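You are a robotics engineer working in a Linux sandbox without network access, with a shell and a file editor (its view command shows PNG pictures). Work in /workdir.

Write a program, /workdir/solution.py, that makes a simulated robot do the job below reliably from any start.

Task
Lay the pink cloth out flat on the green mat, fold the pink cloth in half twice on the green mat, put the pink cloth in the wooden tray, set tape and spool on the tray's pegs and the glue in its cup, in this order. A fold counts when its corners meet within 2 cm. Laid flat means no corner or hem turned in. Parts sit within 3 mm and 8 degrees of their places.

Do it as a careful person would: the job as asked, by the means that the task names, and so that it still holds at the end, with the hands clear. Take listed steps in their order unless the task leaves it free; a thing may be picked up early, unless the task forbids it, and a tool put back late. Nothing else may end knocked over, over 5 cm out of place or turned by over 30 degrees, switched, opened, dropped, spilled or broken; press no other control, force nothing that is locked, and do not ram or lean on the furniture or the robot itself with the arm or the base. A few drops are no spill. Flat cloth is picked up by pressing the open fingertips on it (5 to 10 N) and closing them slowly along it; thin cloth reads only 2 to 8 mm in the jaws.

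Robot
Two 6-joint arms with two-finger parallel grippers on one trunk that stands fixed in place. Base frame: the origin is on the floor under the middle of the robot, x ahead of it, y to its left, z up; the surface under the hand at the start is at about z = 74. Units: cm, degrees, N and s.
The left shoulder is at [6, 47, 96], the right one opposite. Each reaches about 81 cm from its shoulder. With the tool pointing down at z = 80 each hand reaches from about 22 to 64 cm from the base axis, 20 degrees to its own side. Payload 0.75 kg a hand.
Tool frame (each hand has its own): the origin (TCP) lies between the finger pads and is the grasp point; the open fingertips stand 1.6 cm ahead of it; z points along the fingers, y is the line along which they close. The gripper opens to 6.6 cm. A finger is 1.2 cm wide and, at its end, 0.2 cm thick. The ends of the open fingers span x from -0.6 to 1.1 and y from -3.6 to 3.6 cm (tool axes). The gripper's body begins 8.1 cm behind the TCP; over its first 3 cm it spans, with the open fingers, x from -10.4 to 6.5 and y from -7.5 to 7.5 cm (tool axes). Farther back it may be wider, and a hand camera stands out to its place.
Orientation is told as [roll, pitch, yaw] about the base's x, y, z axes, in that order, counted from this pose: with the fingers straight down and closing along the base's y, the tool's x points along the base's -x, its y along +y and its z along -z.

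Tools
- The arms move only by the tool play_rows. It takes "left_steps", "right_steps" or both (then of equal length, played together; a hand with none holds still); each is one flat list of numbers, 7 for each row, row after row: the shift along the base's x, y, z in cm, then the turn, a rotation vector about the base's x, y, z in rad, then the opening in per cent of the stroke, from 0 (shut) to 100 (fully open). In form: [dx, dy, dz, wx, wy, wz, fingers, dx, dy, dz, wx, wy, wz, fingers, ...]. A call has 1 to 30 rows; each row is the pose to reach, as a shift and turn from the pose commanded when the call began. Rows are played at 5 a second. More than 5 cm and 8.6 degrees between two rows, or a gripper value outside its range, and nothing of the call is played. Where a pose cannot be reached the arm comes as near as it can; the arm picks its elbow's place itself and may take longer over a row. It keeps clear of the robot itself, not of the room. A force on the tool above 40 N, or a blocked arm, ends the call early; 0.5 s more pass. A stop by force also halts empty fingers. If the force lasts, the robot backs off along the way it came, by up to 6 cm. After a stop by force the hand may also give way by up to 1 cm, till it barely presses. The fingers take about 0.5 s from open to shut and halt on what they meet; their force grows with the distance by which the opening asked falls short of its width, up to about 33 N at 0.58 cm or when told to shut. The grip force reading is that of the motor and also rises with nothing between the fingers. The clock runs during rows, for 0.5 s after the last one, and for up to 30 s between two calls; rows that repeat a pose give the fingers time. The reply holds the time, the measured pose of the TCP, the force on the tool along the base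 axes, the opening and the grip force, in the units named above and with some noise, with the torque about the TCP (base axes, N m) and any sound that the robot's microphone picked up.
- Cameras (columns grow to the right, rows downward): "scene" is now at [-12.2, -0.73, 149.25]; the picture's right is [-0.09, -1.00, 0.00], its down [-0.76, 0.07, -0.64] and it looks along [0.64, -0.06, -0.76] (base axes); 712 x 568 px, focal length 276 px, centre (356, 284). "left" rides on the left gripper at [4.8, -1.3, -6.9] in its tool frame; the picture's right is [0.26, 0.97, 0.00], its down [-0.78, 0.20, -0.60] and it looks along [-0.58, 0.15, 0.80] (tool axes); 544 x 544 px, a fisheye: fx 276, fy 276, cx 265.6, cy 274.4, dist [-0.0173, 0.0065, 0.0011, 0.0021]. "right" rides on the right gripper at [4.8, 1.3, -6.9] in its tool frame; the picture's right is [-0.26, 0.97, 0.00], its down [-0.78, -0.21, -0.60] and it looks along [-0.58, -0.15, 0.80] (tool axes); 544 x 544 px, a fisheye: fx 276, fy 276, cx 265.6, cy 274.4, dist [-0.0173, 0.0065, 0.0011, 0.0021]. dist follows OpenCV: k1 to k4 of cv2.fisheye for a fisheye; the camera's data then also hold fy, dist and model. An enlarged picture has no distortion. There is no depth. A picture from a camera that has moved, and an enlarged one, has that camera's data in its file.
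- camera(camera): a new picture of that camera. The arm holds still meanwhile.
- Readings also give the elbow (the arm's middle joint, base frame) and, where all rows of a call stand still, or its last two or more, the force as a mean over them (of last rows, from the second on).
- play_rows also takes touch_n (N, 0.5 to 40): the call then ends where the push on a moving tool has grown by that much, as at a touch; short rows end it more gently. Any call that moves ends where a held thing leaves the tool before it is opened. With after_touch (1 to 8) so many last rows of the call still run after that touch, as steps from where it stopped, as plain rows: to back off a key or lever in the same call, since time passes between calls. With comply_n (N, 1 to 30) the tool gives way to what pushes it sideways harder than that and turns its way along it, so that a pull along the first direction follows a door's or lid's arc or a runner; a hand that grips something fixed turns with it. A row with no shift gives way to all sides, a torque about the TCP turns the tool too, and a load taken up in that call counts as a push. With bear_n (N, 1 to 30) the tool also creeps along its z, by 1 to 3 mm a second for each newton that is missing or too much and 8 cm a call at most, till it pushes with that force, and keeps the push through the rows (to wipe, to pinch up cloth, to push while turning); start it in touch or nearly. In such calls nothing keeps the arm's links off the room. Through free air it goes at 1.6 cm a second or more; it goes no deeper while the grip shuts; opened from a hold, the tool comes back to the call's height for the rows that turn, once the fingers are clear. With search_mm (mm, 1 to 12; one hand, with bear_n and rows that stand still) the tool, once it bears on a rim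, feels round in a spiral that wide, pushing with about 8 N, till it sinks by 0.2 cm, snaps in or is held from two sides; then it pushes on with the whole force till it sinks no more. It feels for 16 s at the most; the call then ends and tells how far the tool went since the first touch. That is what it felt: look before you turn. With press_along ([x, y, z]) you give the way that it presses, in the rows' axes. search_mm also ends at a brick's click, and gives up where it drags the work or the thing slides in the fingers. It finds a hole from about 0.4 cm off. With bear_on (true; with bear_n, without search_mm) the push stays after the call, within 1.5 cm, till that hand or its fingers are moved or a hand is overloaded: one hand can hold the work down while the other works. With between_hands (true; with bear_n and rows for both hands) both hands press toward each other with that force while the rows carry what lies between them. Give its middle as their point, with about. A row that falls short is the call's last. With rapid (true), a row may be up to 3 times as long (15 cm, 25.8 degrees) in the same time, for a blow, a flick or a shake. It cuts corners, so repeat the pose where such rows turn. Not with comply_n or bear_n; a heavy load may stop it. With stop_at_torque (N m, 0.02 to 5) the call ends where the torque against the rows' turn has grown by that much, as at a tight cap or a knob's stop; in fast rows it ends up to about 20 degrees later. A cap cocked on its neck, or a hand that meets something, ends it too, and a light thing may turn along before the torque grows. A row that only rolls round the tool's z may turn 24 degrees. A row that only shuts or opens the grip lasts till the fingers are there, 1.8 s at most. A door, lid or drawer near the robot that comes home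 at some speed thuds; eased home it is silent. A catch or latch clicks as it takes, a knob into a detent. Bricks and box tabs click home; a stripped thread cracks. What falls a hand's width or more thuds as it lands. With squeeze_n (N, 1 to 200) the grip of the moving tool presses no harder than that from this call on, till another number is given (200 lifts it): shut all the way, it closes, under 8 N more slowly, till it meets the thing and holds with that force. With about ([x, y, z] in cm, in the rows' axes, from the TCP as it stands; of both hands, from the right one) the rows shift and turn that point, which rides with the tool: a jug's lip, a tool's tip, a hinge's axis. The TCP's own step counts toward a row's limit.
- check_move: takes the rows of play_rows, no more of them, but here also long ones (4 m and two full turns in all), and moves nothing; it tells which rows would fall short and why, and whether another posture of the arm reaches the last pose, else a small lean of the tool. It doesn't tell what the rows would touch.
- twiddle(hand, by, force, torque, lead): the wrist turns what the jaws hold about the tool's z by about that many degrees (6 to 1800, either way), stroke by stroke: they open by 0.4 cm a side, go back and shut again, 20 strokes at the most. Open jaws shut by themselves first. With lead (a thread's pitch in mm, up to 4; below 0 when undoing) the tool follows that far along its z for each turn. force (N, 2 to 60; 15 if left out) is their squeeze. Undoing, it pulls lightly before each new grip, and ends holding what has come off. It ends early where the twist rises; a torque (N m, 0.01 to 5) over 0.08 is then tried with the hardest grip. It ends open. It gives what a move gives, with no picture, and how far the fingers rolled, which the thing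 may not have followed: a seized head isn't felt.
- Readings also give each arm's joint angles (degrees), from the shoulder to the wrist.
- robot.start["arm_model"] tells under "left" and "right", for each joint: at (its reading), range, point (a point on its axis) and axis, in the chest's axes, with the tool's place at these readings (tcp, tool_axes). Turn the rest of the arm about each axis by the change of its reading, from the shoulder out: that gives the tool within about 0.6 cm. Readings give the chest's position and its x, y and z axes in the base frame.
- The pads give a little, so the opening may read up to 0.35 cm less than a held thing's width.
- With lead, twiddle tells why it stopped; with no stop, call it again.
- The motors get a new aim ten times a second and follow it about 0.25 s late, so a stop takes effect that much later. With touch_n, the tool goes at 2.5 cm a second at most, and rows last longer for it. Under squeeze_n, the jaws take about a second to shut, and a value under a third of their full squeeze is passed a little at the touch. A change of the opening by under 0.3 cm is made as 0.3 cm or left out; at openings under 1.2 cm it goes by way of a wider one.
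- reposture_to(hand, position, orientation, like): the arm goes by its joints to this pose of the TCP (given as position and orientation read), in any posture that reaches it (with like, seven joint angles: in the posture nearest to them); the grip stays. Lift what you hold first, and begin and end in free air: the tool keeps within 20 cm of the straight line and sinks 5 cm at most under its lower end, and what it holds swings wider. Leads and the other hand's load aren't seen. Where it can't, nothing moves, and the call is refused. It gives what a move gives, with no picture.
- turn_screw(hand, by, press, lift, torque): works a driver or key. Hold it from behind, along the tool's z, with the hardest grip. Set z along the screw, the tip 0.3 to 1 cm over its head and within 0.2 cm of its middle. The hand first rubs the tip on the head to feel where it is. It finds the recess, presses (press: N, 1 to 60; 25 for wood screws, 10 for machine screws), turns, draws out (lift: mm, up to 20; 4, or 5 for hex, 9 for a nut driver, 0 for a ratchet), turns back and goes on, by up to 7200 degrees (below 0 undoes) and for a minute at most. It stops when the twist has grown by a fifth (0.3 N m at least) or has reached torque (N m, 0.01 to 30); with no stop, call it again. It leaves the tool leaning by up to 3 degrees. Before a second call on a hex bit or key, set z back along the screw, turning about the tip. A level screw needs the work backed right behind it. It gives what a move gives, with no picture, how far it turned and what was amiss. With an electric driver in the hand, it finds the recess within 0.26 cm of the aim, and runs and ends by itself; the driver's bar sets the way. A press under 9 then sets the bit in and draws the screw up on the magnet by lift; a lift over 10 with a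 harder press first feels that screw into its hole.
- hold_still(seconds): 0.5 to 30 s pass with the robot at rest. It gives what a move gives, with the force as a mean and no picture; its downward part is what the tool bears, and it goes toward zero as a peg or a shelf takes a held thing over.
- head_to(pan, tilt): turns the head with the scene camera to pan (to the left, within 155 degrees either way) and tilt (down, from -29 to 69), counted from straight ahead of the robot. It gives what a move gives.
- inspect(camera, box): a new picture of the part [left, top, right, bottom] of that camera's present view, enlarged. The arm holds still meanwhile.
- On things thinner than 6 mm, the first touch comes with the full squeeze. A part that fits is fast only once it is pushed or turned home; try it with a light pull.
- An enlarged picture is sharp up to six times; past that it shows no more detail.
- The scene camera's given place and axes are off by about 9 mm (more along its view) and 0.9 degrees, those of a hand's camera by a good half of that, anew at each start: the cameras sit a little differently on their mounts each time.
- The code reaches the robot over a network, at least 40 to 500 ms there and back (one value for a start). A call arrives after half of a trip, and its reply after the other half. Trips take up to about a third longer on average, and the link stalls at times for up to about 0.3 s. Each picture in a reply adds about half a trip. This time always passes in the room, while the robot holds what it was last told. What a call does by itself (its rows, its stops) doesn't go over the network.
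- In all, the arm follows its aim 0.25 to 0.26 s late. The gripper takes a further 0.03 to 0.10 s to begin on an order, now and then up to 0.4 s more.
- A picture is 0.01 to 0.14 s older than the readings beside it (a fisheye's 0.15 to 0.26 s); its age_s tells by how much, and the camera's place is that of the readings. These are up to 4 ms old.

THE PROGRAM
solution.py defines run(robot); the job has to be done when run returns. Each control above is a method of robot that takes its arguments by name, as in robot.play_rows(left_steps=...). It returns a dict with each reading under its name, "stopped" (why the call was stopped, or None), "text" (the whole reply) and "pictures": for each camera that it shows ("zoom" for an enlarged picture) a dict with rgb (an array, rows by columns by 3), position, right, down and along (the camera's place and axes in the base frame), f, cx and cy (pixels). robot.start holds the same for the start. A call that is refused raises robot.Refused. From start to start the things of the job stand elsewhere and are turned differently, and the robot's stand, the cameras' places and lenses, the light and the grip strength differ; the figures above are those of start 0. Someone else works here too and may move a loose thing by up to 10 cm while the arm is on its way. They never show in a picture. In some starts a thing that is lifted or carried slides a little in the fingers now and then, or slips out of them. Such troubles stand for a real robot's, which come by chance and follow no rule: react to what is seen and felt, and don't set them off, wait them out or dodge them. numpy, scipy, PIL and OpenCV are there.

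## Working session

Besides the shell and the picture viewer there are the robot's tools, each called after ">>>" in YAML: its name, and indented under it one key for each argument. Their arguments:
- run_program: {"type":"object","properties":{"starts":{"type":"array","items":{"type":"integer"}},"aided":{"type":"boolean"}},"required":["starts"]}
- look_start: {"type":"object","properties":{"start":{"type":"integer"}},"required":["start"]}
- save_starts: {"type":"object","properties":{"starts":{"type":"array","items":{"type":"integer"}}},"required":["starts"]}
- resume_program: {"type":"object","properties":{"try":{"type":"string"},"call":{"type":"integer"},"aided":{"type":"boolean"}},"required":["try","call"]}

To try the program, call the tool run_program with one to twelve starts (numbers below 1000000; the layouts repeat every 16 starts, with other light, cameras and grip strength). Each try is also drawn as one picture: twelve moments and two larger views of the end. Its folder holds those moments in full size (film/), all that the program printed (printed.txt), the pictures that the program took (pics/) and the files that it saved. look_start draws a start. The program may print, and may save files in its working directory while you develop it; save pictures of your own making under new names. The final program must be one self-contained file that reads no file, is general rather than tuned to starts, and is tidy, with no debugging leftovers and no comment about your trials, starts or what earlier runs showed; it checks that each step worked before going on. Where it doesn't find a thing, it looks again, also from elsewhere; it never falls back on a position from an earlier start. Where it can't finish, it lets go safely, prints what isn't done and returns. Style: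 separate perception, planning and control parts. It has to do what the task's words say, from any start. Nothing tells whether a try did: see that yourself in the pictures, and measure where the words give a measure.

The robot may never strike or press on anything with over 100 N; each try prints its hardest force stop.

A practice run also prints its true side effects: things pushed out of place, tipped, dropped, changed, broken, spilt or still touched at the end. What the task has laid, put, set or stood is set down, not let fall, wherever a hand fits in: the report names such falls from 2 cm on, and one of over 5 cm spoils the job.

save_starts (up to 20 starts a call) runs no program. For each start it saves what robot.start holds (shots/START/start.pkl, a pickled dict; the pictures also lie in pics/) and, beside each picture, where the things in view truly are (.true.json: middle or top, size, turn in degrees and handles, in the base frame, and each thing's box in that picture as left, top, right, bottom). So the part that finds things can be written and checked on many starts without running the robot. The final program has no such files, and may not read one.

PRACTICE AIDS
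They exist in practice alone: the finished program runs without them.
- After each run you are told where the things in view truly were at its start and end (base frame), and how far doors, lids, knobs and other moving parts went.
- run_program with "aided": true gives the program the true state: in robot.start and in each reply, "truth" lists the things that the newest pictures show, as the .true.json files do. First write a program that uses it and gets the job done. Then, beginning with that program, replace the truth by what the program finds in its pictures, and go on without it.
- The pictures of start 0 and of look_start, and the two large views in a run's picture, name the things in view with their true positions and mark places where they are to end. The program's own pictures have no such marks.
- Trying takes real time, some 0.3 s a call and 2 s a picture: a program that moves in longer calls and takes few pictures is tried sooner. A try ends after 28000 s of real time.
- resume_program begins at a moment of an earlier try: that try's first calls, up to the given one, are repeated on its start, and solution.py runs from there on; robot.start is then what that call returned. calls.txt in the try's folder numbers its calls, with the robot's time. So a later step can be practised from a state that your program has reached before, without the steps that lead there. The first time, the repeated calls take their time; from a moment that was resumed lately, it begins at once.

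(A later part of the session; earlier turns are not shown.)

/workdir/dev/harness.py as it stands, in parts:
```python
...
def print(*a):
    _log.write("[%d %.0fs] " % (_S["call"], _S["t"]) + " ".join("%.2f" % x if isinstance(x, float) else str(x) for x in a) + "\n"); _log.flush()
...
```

```bash
cd /workdir; python3 dev/brief.py runs/118_start{0,1,2,3,4,5,6,7,8,9,10,11}
```

```text
== runs/118_start0 001:0.26 
  [21 30s] HEAP Lb+ trail 004:0.54 Rb+ find_end 007:0.53 008:0.55 
  [57 130s] END LpRp+ 009:0.70 FLAT=9.54F(11.7) 
  [69 173s] END LbRb+ 014:0.84 FLAT=5.20F(26.2) 
  [94 237s] END LbRb-[0.0,0.15] <spreading: a corner is not in the hand> 019:0.83 FLAT=5.61F(25.4) 
  [113 276s] END LbRb+ 024:0.96 FLAT=2.27F(31.1) 
  [137 342s] END LbRb+ 029:0.97 FLAT=1.79F(32.6) <gave up cloth SystemError('time')> 
  [162 405s] PARTS insT <STOP stopped in row 5 (right hand): the force on the tool changed by a> insT <STOP stopped in row 4 (right hand): the force on the tool changed by a> insT end 541s
== runs/118_start1 001:0.29 
  [21 24s] HEAP Lb+ trail 004:0.38 <spreading: the hand found no hold> 005:0.41 
  [42 75s] HEAP Lb+ trail 008:0.47 Rb+ find_end 011:0.42 Rb-[0.15,0.0] 014:0.45 Rp+ 015:0.58 Rp+ 016:0.64 017:0.67 FLAT=9.02F(10.3) 
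  [122 312s] END LbRb+ <spreading: the cloth has slipped out> 022:0.22 
  [142 354s] HEAP Lb+ trail 025:0.28 026:0.31 Rb+ trail 029:0.31 Lb-[0.0,0.15] 032:0.30 Lb+ find_end 035:0.50 Rb+ 038:0.66 Rb+ 041:0.46 Lb+ 044:0.40 045:0.41 <gave up cloth SystemError('time')> 
  [276 706s] PARTS insT <STOP stopped in row 4 (right hand): the force on the tool changed by a> <STOP stopped in row 3 (right hand): it sank and bears again, or is hel> insT <STOP stopped in row 4 (right hand): the force on the tool changed by a> insT end 819s
== runs/118_start2 001:0.32 
  [21 28s] HEAP Lb+ trail 004:0.48 Rb+ find_end 007:0.55 <STOP stopped in row 15 (right hand): the force on the tool passed its > Rb+ 010:0.80 Lb+ 013:0.54 Rb+ 016:0.69 017:0.72 FLAT=5.84F(21.3) 
  [115 285s] HEAP <STOP stopped in row 16 (left hand): the force on the tool passed its l> <STOP stopped in row 4 (left hand): the force on the tool passed its li> Lb-[0.0,6.22] 020:0.74 Rb+ trail 023:0.47 <STOP stopped in row 14 (left hand): the force on the tool passed its l> Lb+ find_end 026:0.81 <STOP stopped in row 6 (right hand): the force on the tool passed its l> Rb+ 029:0.73 Lb+ 032:0.44 Rb+ 035:0.60 036:0.62 FLAT=10.50F(14.1) <gave up cloth SystemError('time')> 
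  [225 562s] PARTS <STOP stopped in row 6 (right hand): the force on the tool changed by a> insT <setting: the spool is not where it was> <STOP stopped in row 4 (right hand): the force on the tool changed by a> <STOP stopped in row 3 (right hand): it sank and bears again, or is hel> insT <STOP stopped in row 5 (right hand): the force on the tool changed by a> <STOP stopped in row 3 (right hand): it sank and bears again, or is hel> insT end 693s
== runs/118_start3 001:0.24 
  [21 29s] HEAP Lb+ trail 004:0.25 <STOP stopped in row 16 (right hand): the force on the tool passed its > Rb+ find_end 007:0.48 Rb+ 010:0.64 011:0.68 FLAT=9.89F(21.0) 
  [79 196s] END LbRb+ 016:0.87 FLAT=4.15F(25.1) 
  [103 255s] HEAP <STOP stopped in row 15 (left hand): the force on the tool passed its l> Lb-[0.0,1.16] 019:0.86 Rb+ trail <STOP stopped in row 15 (right hand): the held thing left the tool; the> <spreading: stopped in row 15 (right hand): the held thing left the too> 022:0.30 
  [137 335s] HEAP Lb+ trail 025:0.39 Rb+ find_end 028:0.31 Rb+ 031:0.72 032:0.73 FLAT=7.01F(22.3) <gave up cloth SystemError('time')> 
  [195 503s] PARTS <setting: the tape is not where it was> <STOP stopped in row 6 (right hand): the force on the tool changed by a> insT <STOP stopped in row 5 (right hand): the force on the tool changed by a> <STOP stopped in row 3 (right hand): it sank and bears again, or is hel> insT insT end 642s
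== runs/118_start4 001:0.30 
  [21 24s] HEAP Lb+ trail 004:0.37 <spreading: the hand found no hold> 005:0.39 
  [42 72s] HEAP Lb-[0.0,6.19] 008:0.36 Lb+ trail 011:0.38 Rb+ find_end 014:0.61 <STOP stopped in row 14 (left hand): the force on the tool passed its l> Lb-[0.0,0.11] 017:0.64 Lb-[0.0,0.11] 020:0.65 Lp+ 021:0.69 022:0.73 FLAT=7.23F(15.6) 
  [139 297s] END LbRb+ 027:1.00 FLAT=0.34T(34.4) 028:1.00 
  [164 355s] fold_once <STOP stopped in row 19 (left hand): the force on the tool passed its l> <STOP stopped in row 4 (left hand): the force on the tool passed its li> LbRb+ flip 033:0.59 036:0.50 F1=0.42(6.5) rot 037:0.50 F1=0.70(6.6) Lb-[0.0,0.0] <folding: a corner is not in the hand> 040:0.50 F1=0.50(6.6) Lb+ crease 043:0.48 <folding: the crease is not in the hand> 046:0.48 F1=1.01(6.2) <starting over (not really) the cloth does not lie true after 1 folds> <gave up cloth Spoilt('the cloth does not lie true after 1 folds')> 
  [241 503s] PARTS <STOP stopped in row 5 (right hand): the force on the tool changed by a> <STOP stopped in row 3 (right hand): it sank and bears again, or is hel> insT insT <STOP stopped in row 6 (right hand): the force on the tool changed by a> insT end 607s
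== runs/118_start5 001:0.31 
  [21 29s] HEAP <spreading: the cloth has been moved> 002:0.31 
  [26 42s] HEAP <spreading: the cloth has been moved> 003:0.31 
  [31 54s] HEAP <spreading: the cloth has been moved> 004:0.31 
  [36 65s] HEAP <spreading: the cloth has been moved> 005:0.31 
  [41 76s] HEAP Lb-[0.1,6.18] 008:0.31 Lb+ trail 011:0.28 Rb-[0.13,0.0] 014:0.26 Rb-[0.13,0.0] 017:0.27 Rp+ find_end 018:0.44 Rb+ 021:0.63 Lb+ 024:0.49 Rb+ 027:0.81 028:0.83 FLAT=5.37F(23.0) <gave up cloth SystemError('time')> 
  [175 433s] PARTS insT <STOP stopped in row 5 (right hand): the force on the tool changed by a> <STOP stopped in row 3 (right hand): it sank and bears again, or is hel> insT <STOP stopped in row 6 (right hand): the force on the tool changed by a> <STOP stopped in row 3 (right hand): it sank and bears again, or is hel> insT end 539s
== runs/118_start6 001:0.28 
  [21 29s] HEAP Lb+ trail 004:0.36 Rb+ find_end 007:0.62 008:0.64 FLAT=17.13F(0.0) 
  [58 128s] END <spreading: the cloth has been moved> 009:0.64 FLAT=17.13F(0.0) 
  [63 140s] END <spreading: the cloth has been moved> 010:0.64 FLAT=17.12F(0.0) 
  [68 152s] END <spreading: the cloth has been moved> 011:0.64 FLAT=17.12F(0.0) 
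  [73 164s] END <spreading: the cloth has been moved> 012:0.64 FLAT=17.10F(0.0) 
  [78 176s] HEAP <STOP stopped in row 15 (right hand): the force on the tool passed its > Rb-[6.17,0.0] 015:0.65 Rb+ trail 018:0.29 Lb+ find_end 021:0.48 Lb-[0.0,0.13] 024:0.53 Lb+ 027:0.83 Lb-[0.0,0.15] 030:0.82 Lb+ 033:0.50 Lb+ 036:0.50 037:0.60 <gave up cloth SystemError('time')> 
  [229 576s] PARTS <STOP stopped in row 6 (right hand): the force on the tool changed by a> insT insT <STOP stopped in row 8 (right hand): the held thing left the tool; the > <setting: stopped in row 8 (right hand): the held thing left the tool; > <STOP stopped in row 6 (right hand): the force on the tool changed by a> <STOP stopped in row 3 (right hand): it sank and bears again, or is hel> insT end 714s
== runs/118_start7 001:0.22 
  [21 28s] HEAP Lb+ trail 004:0.38 Rb-[0.99,0.0] 007:0.37 Rp+ trail 008:0.31 009:0.33 Rb+ trail 012:0.27 Lb+ find_end 015:0.60 016:0.62 FLAT=14.63F(0.0) 
  [102 252s] END <STOP stopped in row 15 (right hand): the force on the tool passed its > LbRb+ 021:0.98 FLAT=0.74T(34.5) 022:0.98 
  [127 314s] fold_once <STOP stopped in row 16 (left hand): the force on the tool passed its l> LbRb-[0.0,0.13] <folding: a corner is not in the hand> 027:0.93 <starting over (not really) the cloth does not lie true after 0 folds> <gave up cloth Spoilt('the cloth does not lie true after 0 folds')> 
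  [147 353s] PARTS insT insT <STOP stopped in row 6 (right hand): the force on the tool changed by a> <STOP stopped in row 3 (right hand): it sank and bears again, or is hel> insT end 454s
== runs/118_start8 001:0.31 
  [21 26s] HEAP <STOP stopped in row 15 (left hand): the force on the tool passed its l> Lb-[0.0,6.6] 004:0.31 Lb+ trail 007:0.39 Rb+ find_end 010:0.42 Rb+ 013:0.76 014:0.78 FLAT=5.14F(21.5) 
  [95 209s] END LbRb+ 019:0.94 FLAT=2.49F(31.3) 
  [119 265s] END <STOP stopped in row 19 (left hand): the force on the tool passed its l> <STOP stopped in row 5 (left hand): the force on the tool passed its li> LbRb+ 024:0.96 FLAT=1.51F(31.8) 
  [143 321s] END <STOP stopped in row 16 (right hand): the force on the tool passed its > <STOP stopped in row 4 (left hand): the force on the tool passed its li> LbRb-[0.0,0.0] <spreading: a corner is not in the hand> 029:0.97 FLAT=0.80T(34.2) 030:0.97 
  [163 356s] fold_once <STOP stopped in row 16 (left hand): the force on the tool passed its l> <STOP stopped in row 5 (left hand): the force on the tool passed its li> LbRb-[0.0,0.12] <folding: a corner is not in the hand> 035:0.97 
  [182 396s] fold_once LbRb+ flip 040:0.54 043:0.49 F1=0.43(1.4) rot 044:0.49 F1=0.36(1.6) Lb+ crease 047:0.49 <STOP stopped in row 15 (right hand): the force on the tool passed its > <folding: the crease is not in the hand> 050:0.49 F1=0.45(1.3) Lb+ crease 053:0.49 <STOP stopped in row 15 (right hand): the force on the tool passed its > <folding: the crease is not in the hand> 056:0.49 F1=0.43(1.7) Lb+ crease 059:0.48 <STOP stopped in row 15 (right hand): the force on the tool passed its > <folding: the crease is not in the hand> 062:0.49 F1=0.45(2.3) rot 063:0.49 F1=0.25(1.5) Lb+ crease 066:0.48 <STOP stopped in row 16 (right hand): the force on the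 tool passed its > <folding: the crease is not in the hand> <starting over (not really) the cloth could not be picked up> <gave up cloth Spoilt('the cloth could not be picked up')> 
  [322 673s] PARTS <STOP stopped in row 6 (right hand): the force on the tool changed by a> <STOP stopped in row 3 (right hand): it sank and bears again, or is hel> insT <STOP stopped in row 6 (right hand): the force on the tool changed by a> insT <STOP stopped in row 6 (right hand): the force on the tool changed by a> insT end 786s
== runs/118_start9 001:0.30 
  [21 27s] HEAP Lb+ trail 004:0.29 <spreading: the hand found no hold> 005:0.32 
  [42 79s] HEAP Lb-[0.0,6.2] 008:0.34 Lb+ trail 011:0.32 Rb+ find_end 014:0.48 Lb+ 017:0.76 018:0.77 FLAT=6.67F(19.5) 
  [114 254s] END <STOP stopped in row 4 (left hand): the force on the tool passed its li> LbRb+ 023:0.98 FLAT=0.89F(34.9) 
  [138 312s] END LbRb-[0.0,0.15] <spreading: a corner is not in the hand> 028:0.96 FLAT=2.28F(33.0) 
  [157 348s] END LbRb+ 033:0.98 FLAT=0.88T(33.9) <gave up cloth SystemError('time')> 
  [182 407s] PARTS insT insT <STOP stopped in row 6 (right hand): the force on the tool changed by a> <STOP stopped in row 3 (right hand): it sank and bears again, or is hel> insT end 506s
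== runs/118_start10 001:0.33 
  [21 28s] HEAP Lb-[0.0,6.59] 004:0.33 <STOP stopped in row 17 (left hand): the force on the tool passed its l> Lb+ trail 007:0.34 Rb+ find_end 010:0.47 Lb+ 013:0.76 014:0.78 FLAT=5.07F(19.6) 
  [91 199s] END LbRb-[0.18,0.0] <spreading: a corner is not in the hand> 019:0.76 FLAT=5.36F(18.8) 
  [110 240s] END LbRb+ 024:0.90 FLAT=3.18F(28.0) 
  [135 301s] END <STOP stopped in row 19 (left hand): the force on the tool passed its l> <STOP stopped in row 4 (left hand): the force on the tool passed its li> LbRb+ 029:0.98 FLAT=0.85F(33.9) 
  [159 359s] END <STOP stopped in row 16 (right hand): the force on the tool passed its > LbRb-[0.0,0.0] <spreading: a corner is not in the hand> 034:0.96 FLAT=1.41F(33.4) <gave up cloth SystemError('time')> 
  [179 404s] PARTS insT <STOP stopped in row 6 (right hand): the force on the tool changed by a> <STOP stopped in row 3 (right hand): it sank and bears again, or is hel> insT <STOP stopped in row 6 (right hand): the force on the tool changed by a> <STOP stopped in row 3 (right hand): it sank and bears again, or is hel> insT end 513s
== runs/118_start11 001:0.30 
  [21 32s] HEAP Lb-[0.0,6.59] 004:0.30 Lb+ trail 007:0.25 008:0.26 Lb-[0.0,6.59] 011:0.20 <spreading: the cloth has been moved> 012:0.26 
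  [82 161s] HEAP Lb-[0.0,6.19] 015:0.25 <spreading: the cloth has been moved> 016:0.26 
  [104 194s] HEAP Lb-[0.0,6.19] 019:0.23 <spreading: the cloth has been moved> 020:0.26 
  [126 229s] HEAP Lb-[0.0,6.19] 023:0.22 <spreading: the cloth has been moved> 024:0.25 
  [148 264s] HEAP Lb-[0.0,6.19] 027:0.23 <spreading: the cloth has been moved> 028:0.25 
  [170 298s] HEAP Lb-[0.0,6.19] 031:0.21 <spreading: the cloth has been moved> 032:0.26 
  [192 332s] HEAP Lb+ trail 035:0.09 <spreading: the cloth has slipped out> 036:0.17 
  [213 369s] HEAP Lb+ trail 039:0.26 040:0.29 Lb-[0.0,6.19] 043:0.30 Lb-[0.0,6.19] 046:0.07 <spreading: the cloth has been moved> 047:0.23 <gave up cloth SystemError('time')> 
  [277 487s] PARTS insT <STOP stopped in row 5 (right hand): the force on the tool changed by a> <STOP stopped in row 3 (right hand): it sank and bears again, or is hel> insT <STOP stopped in row 5 (right hand): the force on the tool passed its l> <setting: stopped in row 5 (right hand): the force on the tool passed i> <setting: the glue is not in view> <setting: the glue is not in view> <setting: the glue is not in view> <setting: the glue is not in view> <gave up not all parts are in their places> end 599s
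```

```bash
cd /workdir; grep -h -B1 -A3 "force on the tool passed" runs/118_start{2,4,7,8,10}/log.txt | grep -v look | cut -c1-420 | head -120
```

```text
[63 145s]      mouth [('r', array([44.02, -3.83, 76.38]), array([1.8, 0.7, 2.3]))] [array([3.45, 2.39])] ['d008_mouth_r.jpg']
[64 149s]    STOP stopped in row 15 (right hand): the force on the tool passed its limit at 40 N (the readings are from after the stop); the commanded pose is now the measured one
[65 149s]      pressed stopped in row 15 (right hand): the force on the tool passed its limit at 40 N (the readings are from after the stop); the commanded pose is now the measured one [('r', array([44.51, -3.2 , 75.76]), array([ 2.2,  3.4, -0.7]))] ['d009_in_r.jpg']
[68 155s]   take [('right', 'B-45/126', array([46.3 , -1.41]), 36, 6, 6.0)] -> True [0.18, 0.14]
[70 163s]    stretched 27.2 -> 26.4
--
[124 311s]      mouth [('l', array([40.27, 13.63, 76.31]), array([ 0.8, -2.4,  2.4]))] [array([ 3.91, -1.14])] ['d018_mouth_l.jpg']
[125 315s]    STOP stopped in row 16 (left hand): the force on the tool passed its limit at 40 N (the readings are from after the stop); the commanded pose is now the measured one
[126 315s]      pressed stopped in row 16 (left hand): the force on the tool passed its limit at 40 N (the readings are from after the stop); the commanded pose is now the measured one [('l', array([40.62, 13.17, 75.79]), array([ 0. , -0.3,  2.1]))] ['d019_in_l.jpg']
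[127 316s]    STOP stopped in row 4 (left hand): the force on the tool passed its limit at 54 N (the readings are from after the stop); the commanded pose is now the measured one
[129 319s]   take [('left', 'B-45/76', array([42.75, 13.3 ]), -14, 0, -1.0)] -> False [0.0, 6.22]
[142 352s]      mouth [('r', array([ 42.86, -14.86,  76.39]), array([-5.7, -3.1,  3.6]))] [array([0.12, 4.05])] ['d021_mouth_r.jpg']
--
[157 392s]      mouth [('l', array([40.89,  7.09, 76.05]), array([ 0.9, -1.7,  1.4]))] [array([ 3.44, -2.36])] ['d024_mouth_l.jpg']
[158 395s]    STOP stopped in row 14 (left hand): the force on the tool passed its limit at 40 N (the readings are from after the stop); the commanded pose is now the measured one
[159 395s]      pressed stopped in row 14 (left hand): the force on the tool passed its limit at 40 N (the readings are from after the stop); the commanded pose is now the measured one [('l', array([41.06,  7.03, 75.72]), array([ 0.2, -3.5,  0. ]))] ['d025_in_l.jpg']
[162 406s]   take [('left', 'B+36/-123', array([42.91,  4.94]), -34, 0, 2.1)] -> True [0.2, 0.15]
[162 406s] STAGE find_end [0.2, 0.15]
[164 414s]    stretched 30.4 -> 30.2
--
[177 445s]      pressed None [('r', array([40.56, 11.79, 75.33]), array([ -6.3, -11.8,   4.8]))] ['d028_in_r.jpg']
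[178 447s]    STOP stopped in row 6 (right hand): the force on the tool passed its limit at 40 N (the readings are from after the stop); the commanded pose is now the measured one
[180 449s]   take [('right', 'B+36/-66', array([39.76,  9.96]), 8, 38, 8.7)] -> True [0.18, 0.15]
[182 457s]    stretched 23.3 -> 22.3
--
[102 214s]      mouth [('l', array([39.95,  9.11, 76.4 ]), array([-1. , -1.5,  2.5]))] [array([ 2.3 , -3.45])] ['d015_mouth_l.jpg']
[103 218s]    STOP stopped in row 14 (left hand): the force on the tool passed its limit at 40 N (the readings are from after the stop); the commanded pose is now the measured one
[104 218s]      pressed stopped in row 14 (left hand): the force on the tool passed its limit at 40 N (the readings are from after the stop); the commanded pose is now the measured one [('l', array([40.32,  8.85, 75.94]), array([ 2.6, -1.2,  0.6]))] ['d016_in_l.jpg']
[107 223s]   take [('left', 'B-45/18', array([41.8 ,  7.07]), -56, 0, 4.5)] -> False [0.0, 0.11]
[118 248s]      mouth [('l', array([39.05,  6.97, 75.85]), array([-0.5, -0.7,  1.8]))] [array([ 2.74, -3.1 ])] ['d018_mouth_l.jpg']
--
[173 373s]      mouth [('l', array([34.43, 16.69, 76.41]), array([ 0.7, -0.8,  2.6])), ('r', array([ 33.44, -18.28,  76.57]), array([-4.6, -1.7,  3.6]))] [array([-0.01, -4.09]), array([0.3, 3.9])] ['d029_mouth_l.jpg', 'd030_mouth_r.jpg']
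[174 378s]    STOP stopped in row 19 (left hand): the force on the tool passed its limit at 42 N (the readings are from after the stop); the commanded pose is now the measured one
[176 378s]      pressed stopped in row 19 (left hand): the force on the tool passed its limit at 42 N (the readings are from after the stop); the commanded pose is now the measured one [('l', array([34.76, 16.28, 75.75]), array([-1.1,  2.7,  3.3])), ('r', array([ 34.01, -15.37,  75.82]), array([2. , 2.4, 0.2]))] ['d031_in_l.jpg', 'd032_in_r.jpg']
[177 379s]    STOP stopped in row 4 (left hand): the force on the tool passed its limit at 50 N (the readings are from after the stop); the commanded pose is now the measured one
[179 382s]   take [('left', 'B-45/-3', array([34.34, 13.29]), -93, 0, 0.3), ('right', 'B+45/-2', array([ 33.13, -15.94]), 87, 0, 0.3)] -> True [0.14, 0.14]
[179 382s] STAGE turn_over [0.14, 0.14]
--
[111 276s]      mouth [('l', array([58.21, 20.62, 76.79]), array([-14.7,   2.9,   3.5])), ('r', array([ 47.  , -13.19,  76.28]), array([1. , 0.9, 2.5]))] [array([-1.6, -4. ]), array([1.31, 4.15])] ['d017_mouth_l.jpg', 'd018_mouth_r.jpg']
[112 280s]    STOP stopped in row 15 (right hand): the force on the tool passed its limit at 40 N (the readings are from after the stop); the commanded pose is now the measured one
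[114 280s]      pressed stopped in row 15 (right hand): the force on the tool passed its limit at 40 N (the readings are from after the stop); the commanded pose is now the measured one [('l', array([58.25, 20.6 , 75.81]), array([-11.9,   2. ,   1.8])), ('r', array([ 47.42, -12.94,  75.9 ]), array([-1.7, -1.8,  2.9]))] ['d019_in_l.jpg', 'd020_in_r.jpg']
[117 286s]   take [('left', 'B-45/-20', array([56.86, 17.52]), -95, 12, 1.2), ('right', 'B+45/-18', array([ 47.62, -10.48]), 72, 0, 0.3)] -> True [0.13, 0.16]
[118 291s]    stretched 29.3 -> 30.2
--
[136 334s]      mouth [('l', array([35.18, 10.62, 76.37]), array([ 1.4, -0.9,  2.8])), ('r', array([ 36.6 , -24.2 ,  76.42]), array([0.6, 0.7, 2.9]))] [array([ 0.25, -4.16]), array([-0.02,  4.01])] ['d023_mouth_l.jpg', 'd024_mouth_r.jpg']
[137 338s]    STOP stopped in row 16 (left hand): the force on the tool passed its limit at 40 N (the readings are from after the stop); the commanded pose is now the measured one
[139 338s]      pressed stopped in row 16 (left hand): the force on the tool passed its limit at 40 N (the readings are from after the stop); the commanded pose is now the measured one [('l', array([35.56, 10.21, 75.92]), array([0.5, 0.1, 2.8])), ('r', array([ 36.83, -24.12,  75.92]), array([ 2.7,  1.2, -0.7]))] ['d025_in_l.jpg', 'd026_in_r.jpg']
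[142 344s]   take [('left', 'B-45/3', array([34.9 ,  8.01]), -86, 0, 0.2), ('right', 'B+45/4', array([ 36.15, -21.92]), 95, 0, 0.4)] -> False [0.0, 0.13]
[142 344s] folding: a corner is not in the hand
--
[29 45s]      mouth [('l', array([46.84, 24.42, 76.46]), array([ 2.1, -1. ,  2.1]))] [array([ 3.12, -2.79])] ['d002_mouth_l.jpg']
[30 48s]    STOP stopped in row 15 (left hand): the force on the tool passed its limit at 40 N (the readings are from after the stop); the commanded pose is now the measured one
[31 48s]      pressed stopped in row 15 (left hand): the force on the tool passed its limit at 40 N (the readings are from after the stop); the commanded pose is now the measured one [('l', array([47.36, 24.27, 75.81]), array([-0.2,  0.1,  3.1]))] ['d003_in_l.jpg']
[34 53s]   take [('left', 'B-45/32', array([48.9 , 23.04]), -43, 0, 0.5)] -> False [0.0, 6.6]
[46 79s]      mouth [('l', array([49.57, 18.01, 75.77]), array([ 11.8, -11.6,  -5.3]))] [array([1.3 , 3.95])] ['d005_mouth_l.jpg']
--
[128 284s]      mouth [('l', array([40.  , 11.72, 76.35]), array([ 1.1, -0.4,  2.6])), ('r', array([ 35.55, -22.92,  76.52]), array([-4.1, -1.1,  1.8]))] [array([-0.16, -4.13]), array([0.34, 3.83])] ['d020_mouth_l.jpg', 'd021_mouth_r.jpg']
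[129 289s]    STOP stopped in row 19 (left hand): the force on the tool passed its limit at 40 N (the readings are from after the stop); the commanded pose is now the measured one
[131 289s]      pressed stopped in row 19 (left hand): the force on the tool passed its limit at 40 N (the readings are from after the stop); the commanded pose is now the measured one [('l', array([40.41, 10.97, 75.74]), array([0.4, 0.7, 1.5])), ('r', array([ 36.4 , -20.56,  75.92]), array([ 1.1, -0.5,  2.2]))] ['d022_in_l.jpg', 'd023_in_r.jpg']
[132 291s]    STOP stopped in row 5 (left hand): the force on the tool passed its limit at 48 N (the readings are from after the stop); the commanded pose is now the measured one
[134 294s]   take [('left', 'B-45/-4', array([39.39,  9.11]), -94, 0, 0.3), ('right', 'B+45/-5', array([ 35.2 , -20.62]), 84, 0, 0.3)] -> True [0.15, 0.12]
[135 299s]    stretched 29.4 -> 30.2
--
[152 340s]      mouth [('l', array([38.67, 10.89, 76.42]), array([ 1.5, -0.8,  2.8])), ('r', array([ 36.36, -24.13,  76.45]), array([0.6, 1. , 1.9]))] [array([-0.1 , -4.09]), array([0.28, 4.11])] ['d025_mouth_l.jpg', 'd026_mouth_r.jpg']
[153 345s]    STOP stopped in row 16 (right hand): the force on the tool passed its limit at 40 N (the readings are from after the stop); the commanded pose is now the measured one
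[155 345s]      pressed stopped in row 16 (right hand): the force on the tool passed its limit at 40 N (the readings are from after the stop); the commanded pose is now the measured one [('l', array([38.66, 10.89, 75.93]), array([-0.6,  2.1,  3.7])), ('r', array([ 36.56, -23.76,  75.93]), array([-0.2,  0.9,  1.2]))] ['d027_in_l.jpg', 'd028_in_r.jpg']
[156 346s]    STOP stopped in row 4 (left hand): the force on the tool passed its limit at 50 N (the readings are from after the stop); the commanded pose is now the measured one
[158 350s]   take [('left', 'B-45/-5', array([38.02,  8.34]), -95, 0, 0.3), ('right', 'B+45/0', array([ 36.18, -21.6 ]), 90, 0, 0.3)] -> False [0.0, 0.0]
[158 350s] spreading: a corner is not in the hand
--
[172 380s]      mouth [('l', array([38.19, 11.  , 76.49]), array([-4.9,  3.5,  3.5])), ('r', array([ 35.98, -23.61,  76.45]), array([-4.9, -0.6,  3. ]))] [array([-0.25, -4.05]), array([0.24, 3.93])] ['d031_mouth_l.jpg', 'd032_mouth_r.jpg']
[173 385s]    STOP stopped in row 16 (left hand): the force on the tool passed its limit at 40 N (the readings are from after the stop); the commanded pose is now the measured one
[175 385s]      pressed stopped in row 16 (left hand): the force on the tool passed its limit at 40 N (the readings are from after the stop); the commanded pose is now the measured one [('l', array([38.29, 10.96, 75.84]), array([-0.3,  1.8,  3.1])), ('r', array([ 36.16, -21.73,  75.94]), array([ 4.2,  3.7, -1.6]))] ['d033_in_l.jpg', 'd034_in_r.jpg']
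[176 386s]    STOP stopped in row 5 (left hand): the force on the tool passed its limit at 52 N (the readings are from after the stop); the commanded pose is now the measured one
[178 390s]   take [('left', 'B-45/-2', array([37.54,  8.36]), -93, 0, 0.3), ('right', 'B+45/-2', array([ 35.72, -21.04]), 87, 0, 0.4)] -> False [0.0, 0.12]
[178 390s] folding: a corner is not in the hand
--
[234 504s]      mouth [('r', array([28.8 , -8.44, 75.66]), array([0.3, 0.1, 0.5]))] [array([0.95, 3.68])] ['d048_mouth_r.jpg']
[235 508s]    STOP stopped in row 15 (right hand): the force on the tool passed its limit at 40 N (the readings are from after the stop); the commanded pose is now the measured one
[236 508s]      pressed stopped in row 15 (right hand): the force on the tool passed its limit at 40 N (the readings are from after the stop); the commanded pose is now the measured one [('r', array([28.91, -8.27, 75.44]), array([ 0.3,  1.9, -0.2]))] ['d049_in_r.jpg']
[237 509s] folding: the crease is not in the hand
[241 516s]   folded? 1 flaw 0.45 cover 0.492 sides [34.75 16.69 35.08 17.41] diag [39.33 38.37] dents [0.1  0.19 0.1  0.07] cham [ 0.29 -0.    0.16  0.08] ext 21.1 mid [46.13 -3.39] TRUE gap 1.3 far-near L [ 0.2  0.9 -0.9] R [ 0.9  0.  -0.1]
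--
[258 549s]      mouth [('r', array([28.14, -9.6 , 75.84]), array([0.6, 0.6, 3.7]))] [array([0.84, 3.71])] ['d054_mouth_r.jpg']
[259 552s]    STOP stopped in row 15 (right hand): the force on the tool passed its limit at 40 N (the readings are from after the stop); the commanded pose is now the measured one
[260 552s]      pressed stopped in row 15 (right hand): the force on the tool passed its limit at 40 N (the readings are from after the stop); the commanded pose is now the measured one [('r', array([28.19, -9.46, 75.49]), array([-0.7,  0.1,  1. ]))] ['d055_in_r.jpg']
[261 554s] folding: the crease is not in the hand
[265 560s]   folded? 1 flaw 0.43 cover 0.490 sides [34.83 16.92 35.13 17.31] diag [39.3  38.58] dents [0.23 0.07 0.04 0.12] cham [0.3  0.78 0.3  0.03] ext 22.2 mid [44.61 -3.27] TRUE gap 1.7 far-near L [ 1.3  0.9 -0.5] R [ 0.8  0.1 -0.1]
--
[283 594s]      mouth [('r', array([ 27.56, -10.65,  75.59]), array([1.5, 0.3, 1.3]))] [array([0.49, 3.77])] ['d060_mouth_r.jpg']
[284 598s]    STOP stopped in row 15 (right hand): the force on the tool passed its limit at 40 N (the readings are from after the stop); the commanded pose is now the measured one
[285 598s]      pressed stopped in row 15 (right hand): the force on the tool passed its limit at 40 N (the readings are from after the stop); the commanded pose is now the measured one [('r', array([ 27.78, -10.45,  75.44]), array([1.3, 0.1, 1. ]))] ['d061_in_r.jpg']
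[286 599s] folding: the crease is not in the hand
[290 605s]   folded? 1 flaw 0.45 cover 0.489 sides [34.55 16.68 35.08 17.31] diag [39.22 38.25] dents [0.17 0.08 0.05 0.07] cham [0.12 0.42 0.28 0.1 ] ext 22.4 mid [44.16 -3.48] TRUE gap 2.3 far-near L [ 0.9  1.1 -1.8] R [ 0.9  0.1 -0.1]
--
[315 660s]      mouth [('r', array([ 29.24, -12.64,  75.67]), array([2. , 1.6, 1.8]))] [array([0.09, 3.8 ])] ['d067_mouth_r.jpg']
[316 664s]    STOP stopped in row 16 (right hand): the force on the tool passed its limit at 40 N (the readings are from after the stop); the commanded pose is now the measured one
[317 664s]      pressed stopped in row 16 (right hand): the force on the tool passed its limit at 40 N (the readings are from after the stop); the commanded pose is now the measured one [('r', array([ 29.35, -12.28,  75.46]), array([0.7, 0.7, 0.7]))] ['d068_in_r.jpg']
[318 665s] folding: the crease is not in the hand
[321 671s] starting over (not really) the cloth could not be picked up
[321 671s] gave up cloth Spoilt('the cloth could not be picked up')
--
[46 83s]      mouth [('l', array([49.05, 39.81, 76.43]), array([ 2.3, -0.4,  1.6]))] [array([ 2.3 , -3.49])] ['d005_mouth_l.jpg']
[47 87s]    STOP stopped in row 17 (left hand): the force on the tool passed its limit at 40 N (the readings are from after the stop); the commanded pose is now the measured one
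[48 87s]      pressed stopped in row 17 (left hand): the force on the tool passed its limit at 40 N (the readings are from after the stop); the commanded pose is now the measured one [('l', array([49.68, 39.5 , 75.79]), array([ 4. , -1.4, -1.3]))] ['d006_in_l.jpg']
[51 93s]   take [('left', 'B-45/31', array([49.68, 38.45]), -58, 0, 1.9)] -> True [0.22, 6.59]
[51 93s] STAGE trail [0.22, 6.59]
--
[144 320s]      mouth [('l', array([37.78, 13.21, 76.42]), array([ 0. , -1. ,  2.5])), ('r', array([ 35.49, -21.94,  76.41]), array([1.4, 1.1, 2.9]))] [array([ 0.24, -4.16]), array([0.21, 4.03])] ['d025_mouth_l.jpg', 'd026_mouth_r.jpg']
[145 326s]    STOP stopped in row 19 (left hand): the force on the tool passed its limit at 41 N (the readings are from after the stop); the commanded pose is now the measured one
[147 326s]      pressed stopped in row 19 (left hand): the force on the tool passed its limit at 41 N (the readings are from after the stop); the commanded pose is now the measured one [('l', array([38.36, 12.49, 75.73]), array([-0.2,  3.3,  4.3])), ('r', array([ 35.17, -18.83,  76.21]), array([ 3. ,  1.5, -0.7]))] ['d027_in_l.jpg', 'd028_in_r.jpg']
[148 328s]    STOP stopped in row 4 (left hand): the force on the tool passed its limit at 55 N (the readings are from after the stop); the commanded pose is now the measured one
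[150 331s]   take [('left', 'B-45/0', array([37.52, 10.54]), -90, 0, 0.3), ('right', 'B+45/0', array([ 35.33, -19.4 ]), 89, 0, 0.3)] -> True [0.19, 0.18]
[151 336s]    stretched 29.6 -> 30.2
--
[168 383s]      mouth [('l', array([37.61, 13.91, 76.54]), array([-4. ,  2.4,  4.1])), ('r', array([ 35.39, -21.29,  76.38]), array([-0.4,  1. ,  3.1]))] [array([-0.46, -3.98]), array([0.53, 4.04])] ['d030_mouth_l.jpg', 'd031_mouth_r.jpg']
[169 388s]    STOP stopped in row 16 (right hand): the force on the tool passed its limit at 40 N (the readings are from after the stop); the commanded pose is now the measured one
[171 388s]      pressed stopped in row 16 (right hand): the force on the tool passed its limit at 40 N (the readings are from after the stop); the commanded pose is now the measured one [('l', array([37.42, 12.53, 75.82]), array([-1.1,  3. ,  4.9])), ('r', array([ 35.39, -21.34,  75.85]), array([-1.8, -0.8,  2.4]))] ['d032_in_l.jpg', 'd033_in_r.jpg']
[174 394s]   take [('left', 'B-45/-5', array([36.67, 10.67]), -96, 0, 0.3), ('right', 'B+45/-5', array([ 35.35, -18.78]), 85, 0, 0.3)] -> False [0.0, 0.0]
[174 394s] spreading: a corner is not in the hand
```

```bash
cd /workdir; cat dev/mont.py; cat > dev/mouths.py <<'EOF'
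import sys,re,cv2,numpy as np,glob
run=sys.argv[1]; want=sys.argv[2]; out=[]
for d in sorted(glob.glob(f'runs/{run}_start*'),key=lambda s:int(s.split('start')[-1])):
    m=i=None; stop=False
    for l in open(d+'/log.txt'):
        if '  mouth' in l: m=re.findall(r"'(d\d+_mouth_.\.jpg)'",l); stop=False
        elif '  pressed' in l: i=re.findall(r"'(d\d+_in_.\.jpg)'",l); stop='stopped' in l
        elif 'take [' in l and m:
            w=eval(l[l.rfind('['):]); rolls=re.findall(r"'(B[^']*)'",l)
            for a,b,r in zip(m,i,rolls):
                ww=w[a[-5]=='r']; kind='stop' if stop else 'ok' if ww>0.105 else 'miss'
                if kind!=want: continue
                im=np.hstack([cv2.imread(f'{d}/{x}') for x in (a,b)]); cv2.putText(im,f"{d.split('start')[-1]} {a[:4]}{a[-5]} {r} w{ww}",(3,16),0,.55,(0,255,255),2); out.append(im)
            m=None
print(len(out))
a,b=(int(x) for x in sys.argv[3:5]) if len(sys.argv)>3 else (0,18); out=out[a:b]
while len(out)%3: out.append(out[0]*0)
cv2.imwrite('/tmp/m.png',np.vstack([np.hstack(out[k:k+3]) for k in range(0,len(out),3)]))
EOF
python3 dev/mouths.py 118 ok 0 1; python3 dev/mouths.py 118 stop 0 1;  python3 dev/mouths.py 118 miss 0 15
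```

```text
import sys
from PIL import Image, ImageDraw
def mont(files,out,cols=3,w=None):
    ims=[Image.open(f).convert('RGB') for f in files]
    if w: ims=[i.resize((w,int(i.height*w/i.width)),Image.LANCZOS) for i in ims]
    W=max(i.width for i in ims);H=max(i.height for i in ims)
    M=Image.new('RGB',(W*min(cols,len(ims)),H*((len(ims)+cols-1)//cols)))
    for k,(i,f) in enumerate(zip(ims,files)):
        ImageDraw.Draw(i).text((3,3),'/'.join(f.split('/')[-3:]).replace('pics/',''),fill=(255,255,0))
        M.paste(i,((k%cols)*W,(k//cols)*H))
    M.save(out)
if __name__=='__main__':
    mont(sys.argv[4:],sys.argv[1],int(sys.argv[2]),int(sys.argv[3]) or None)
84
25
25
```

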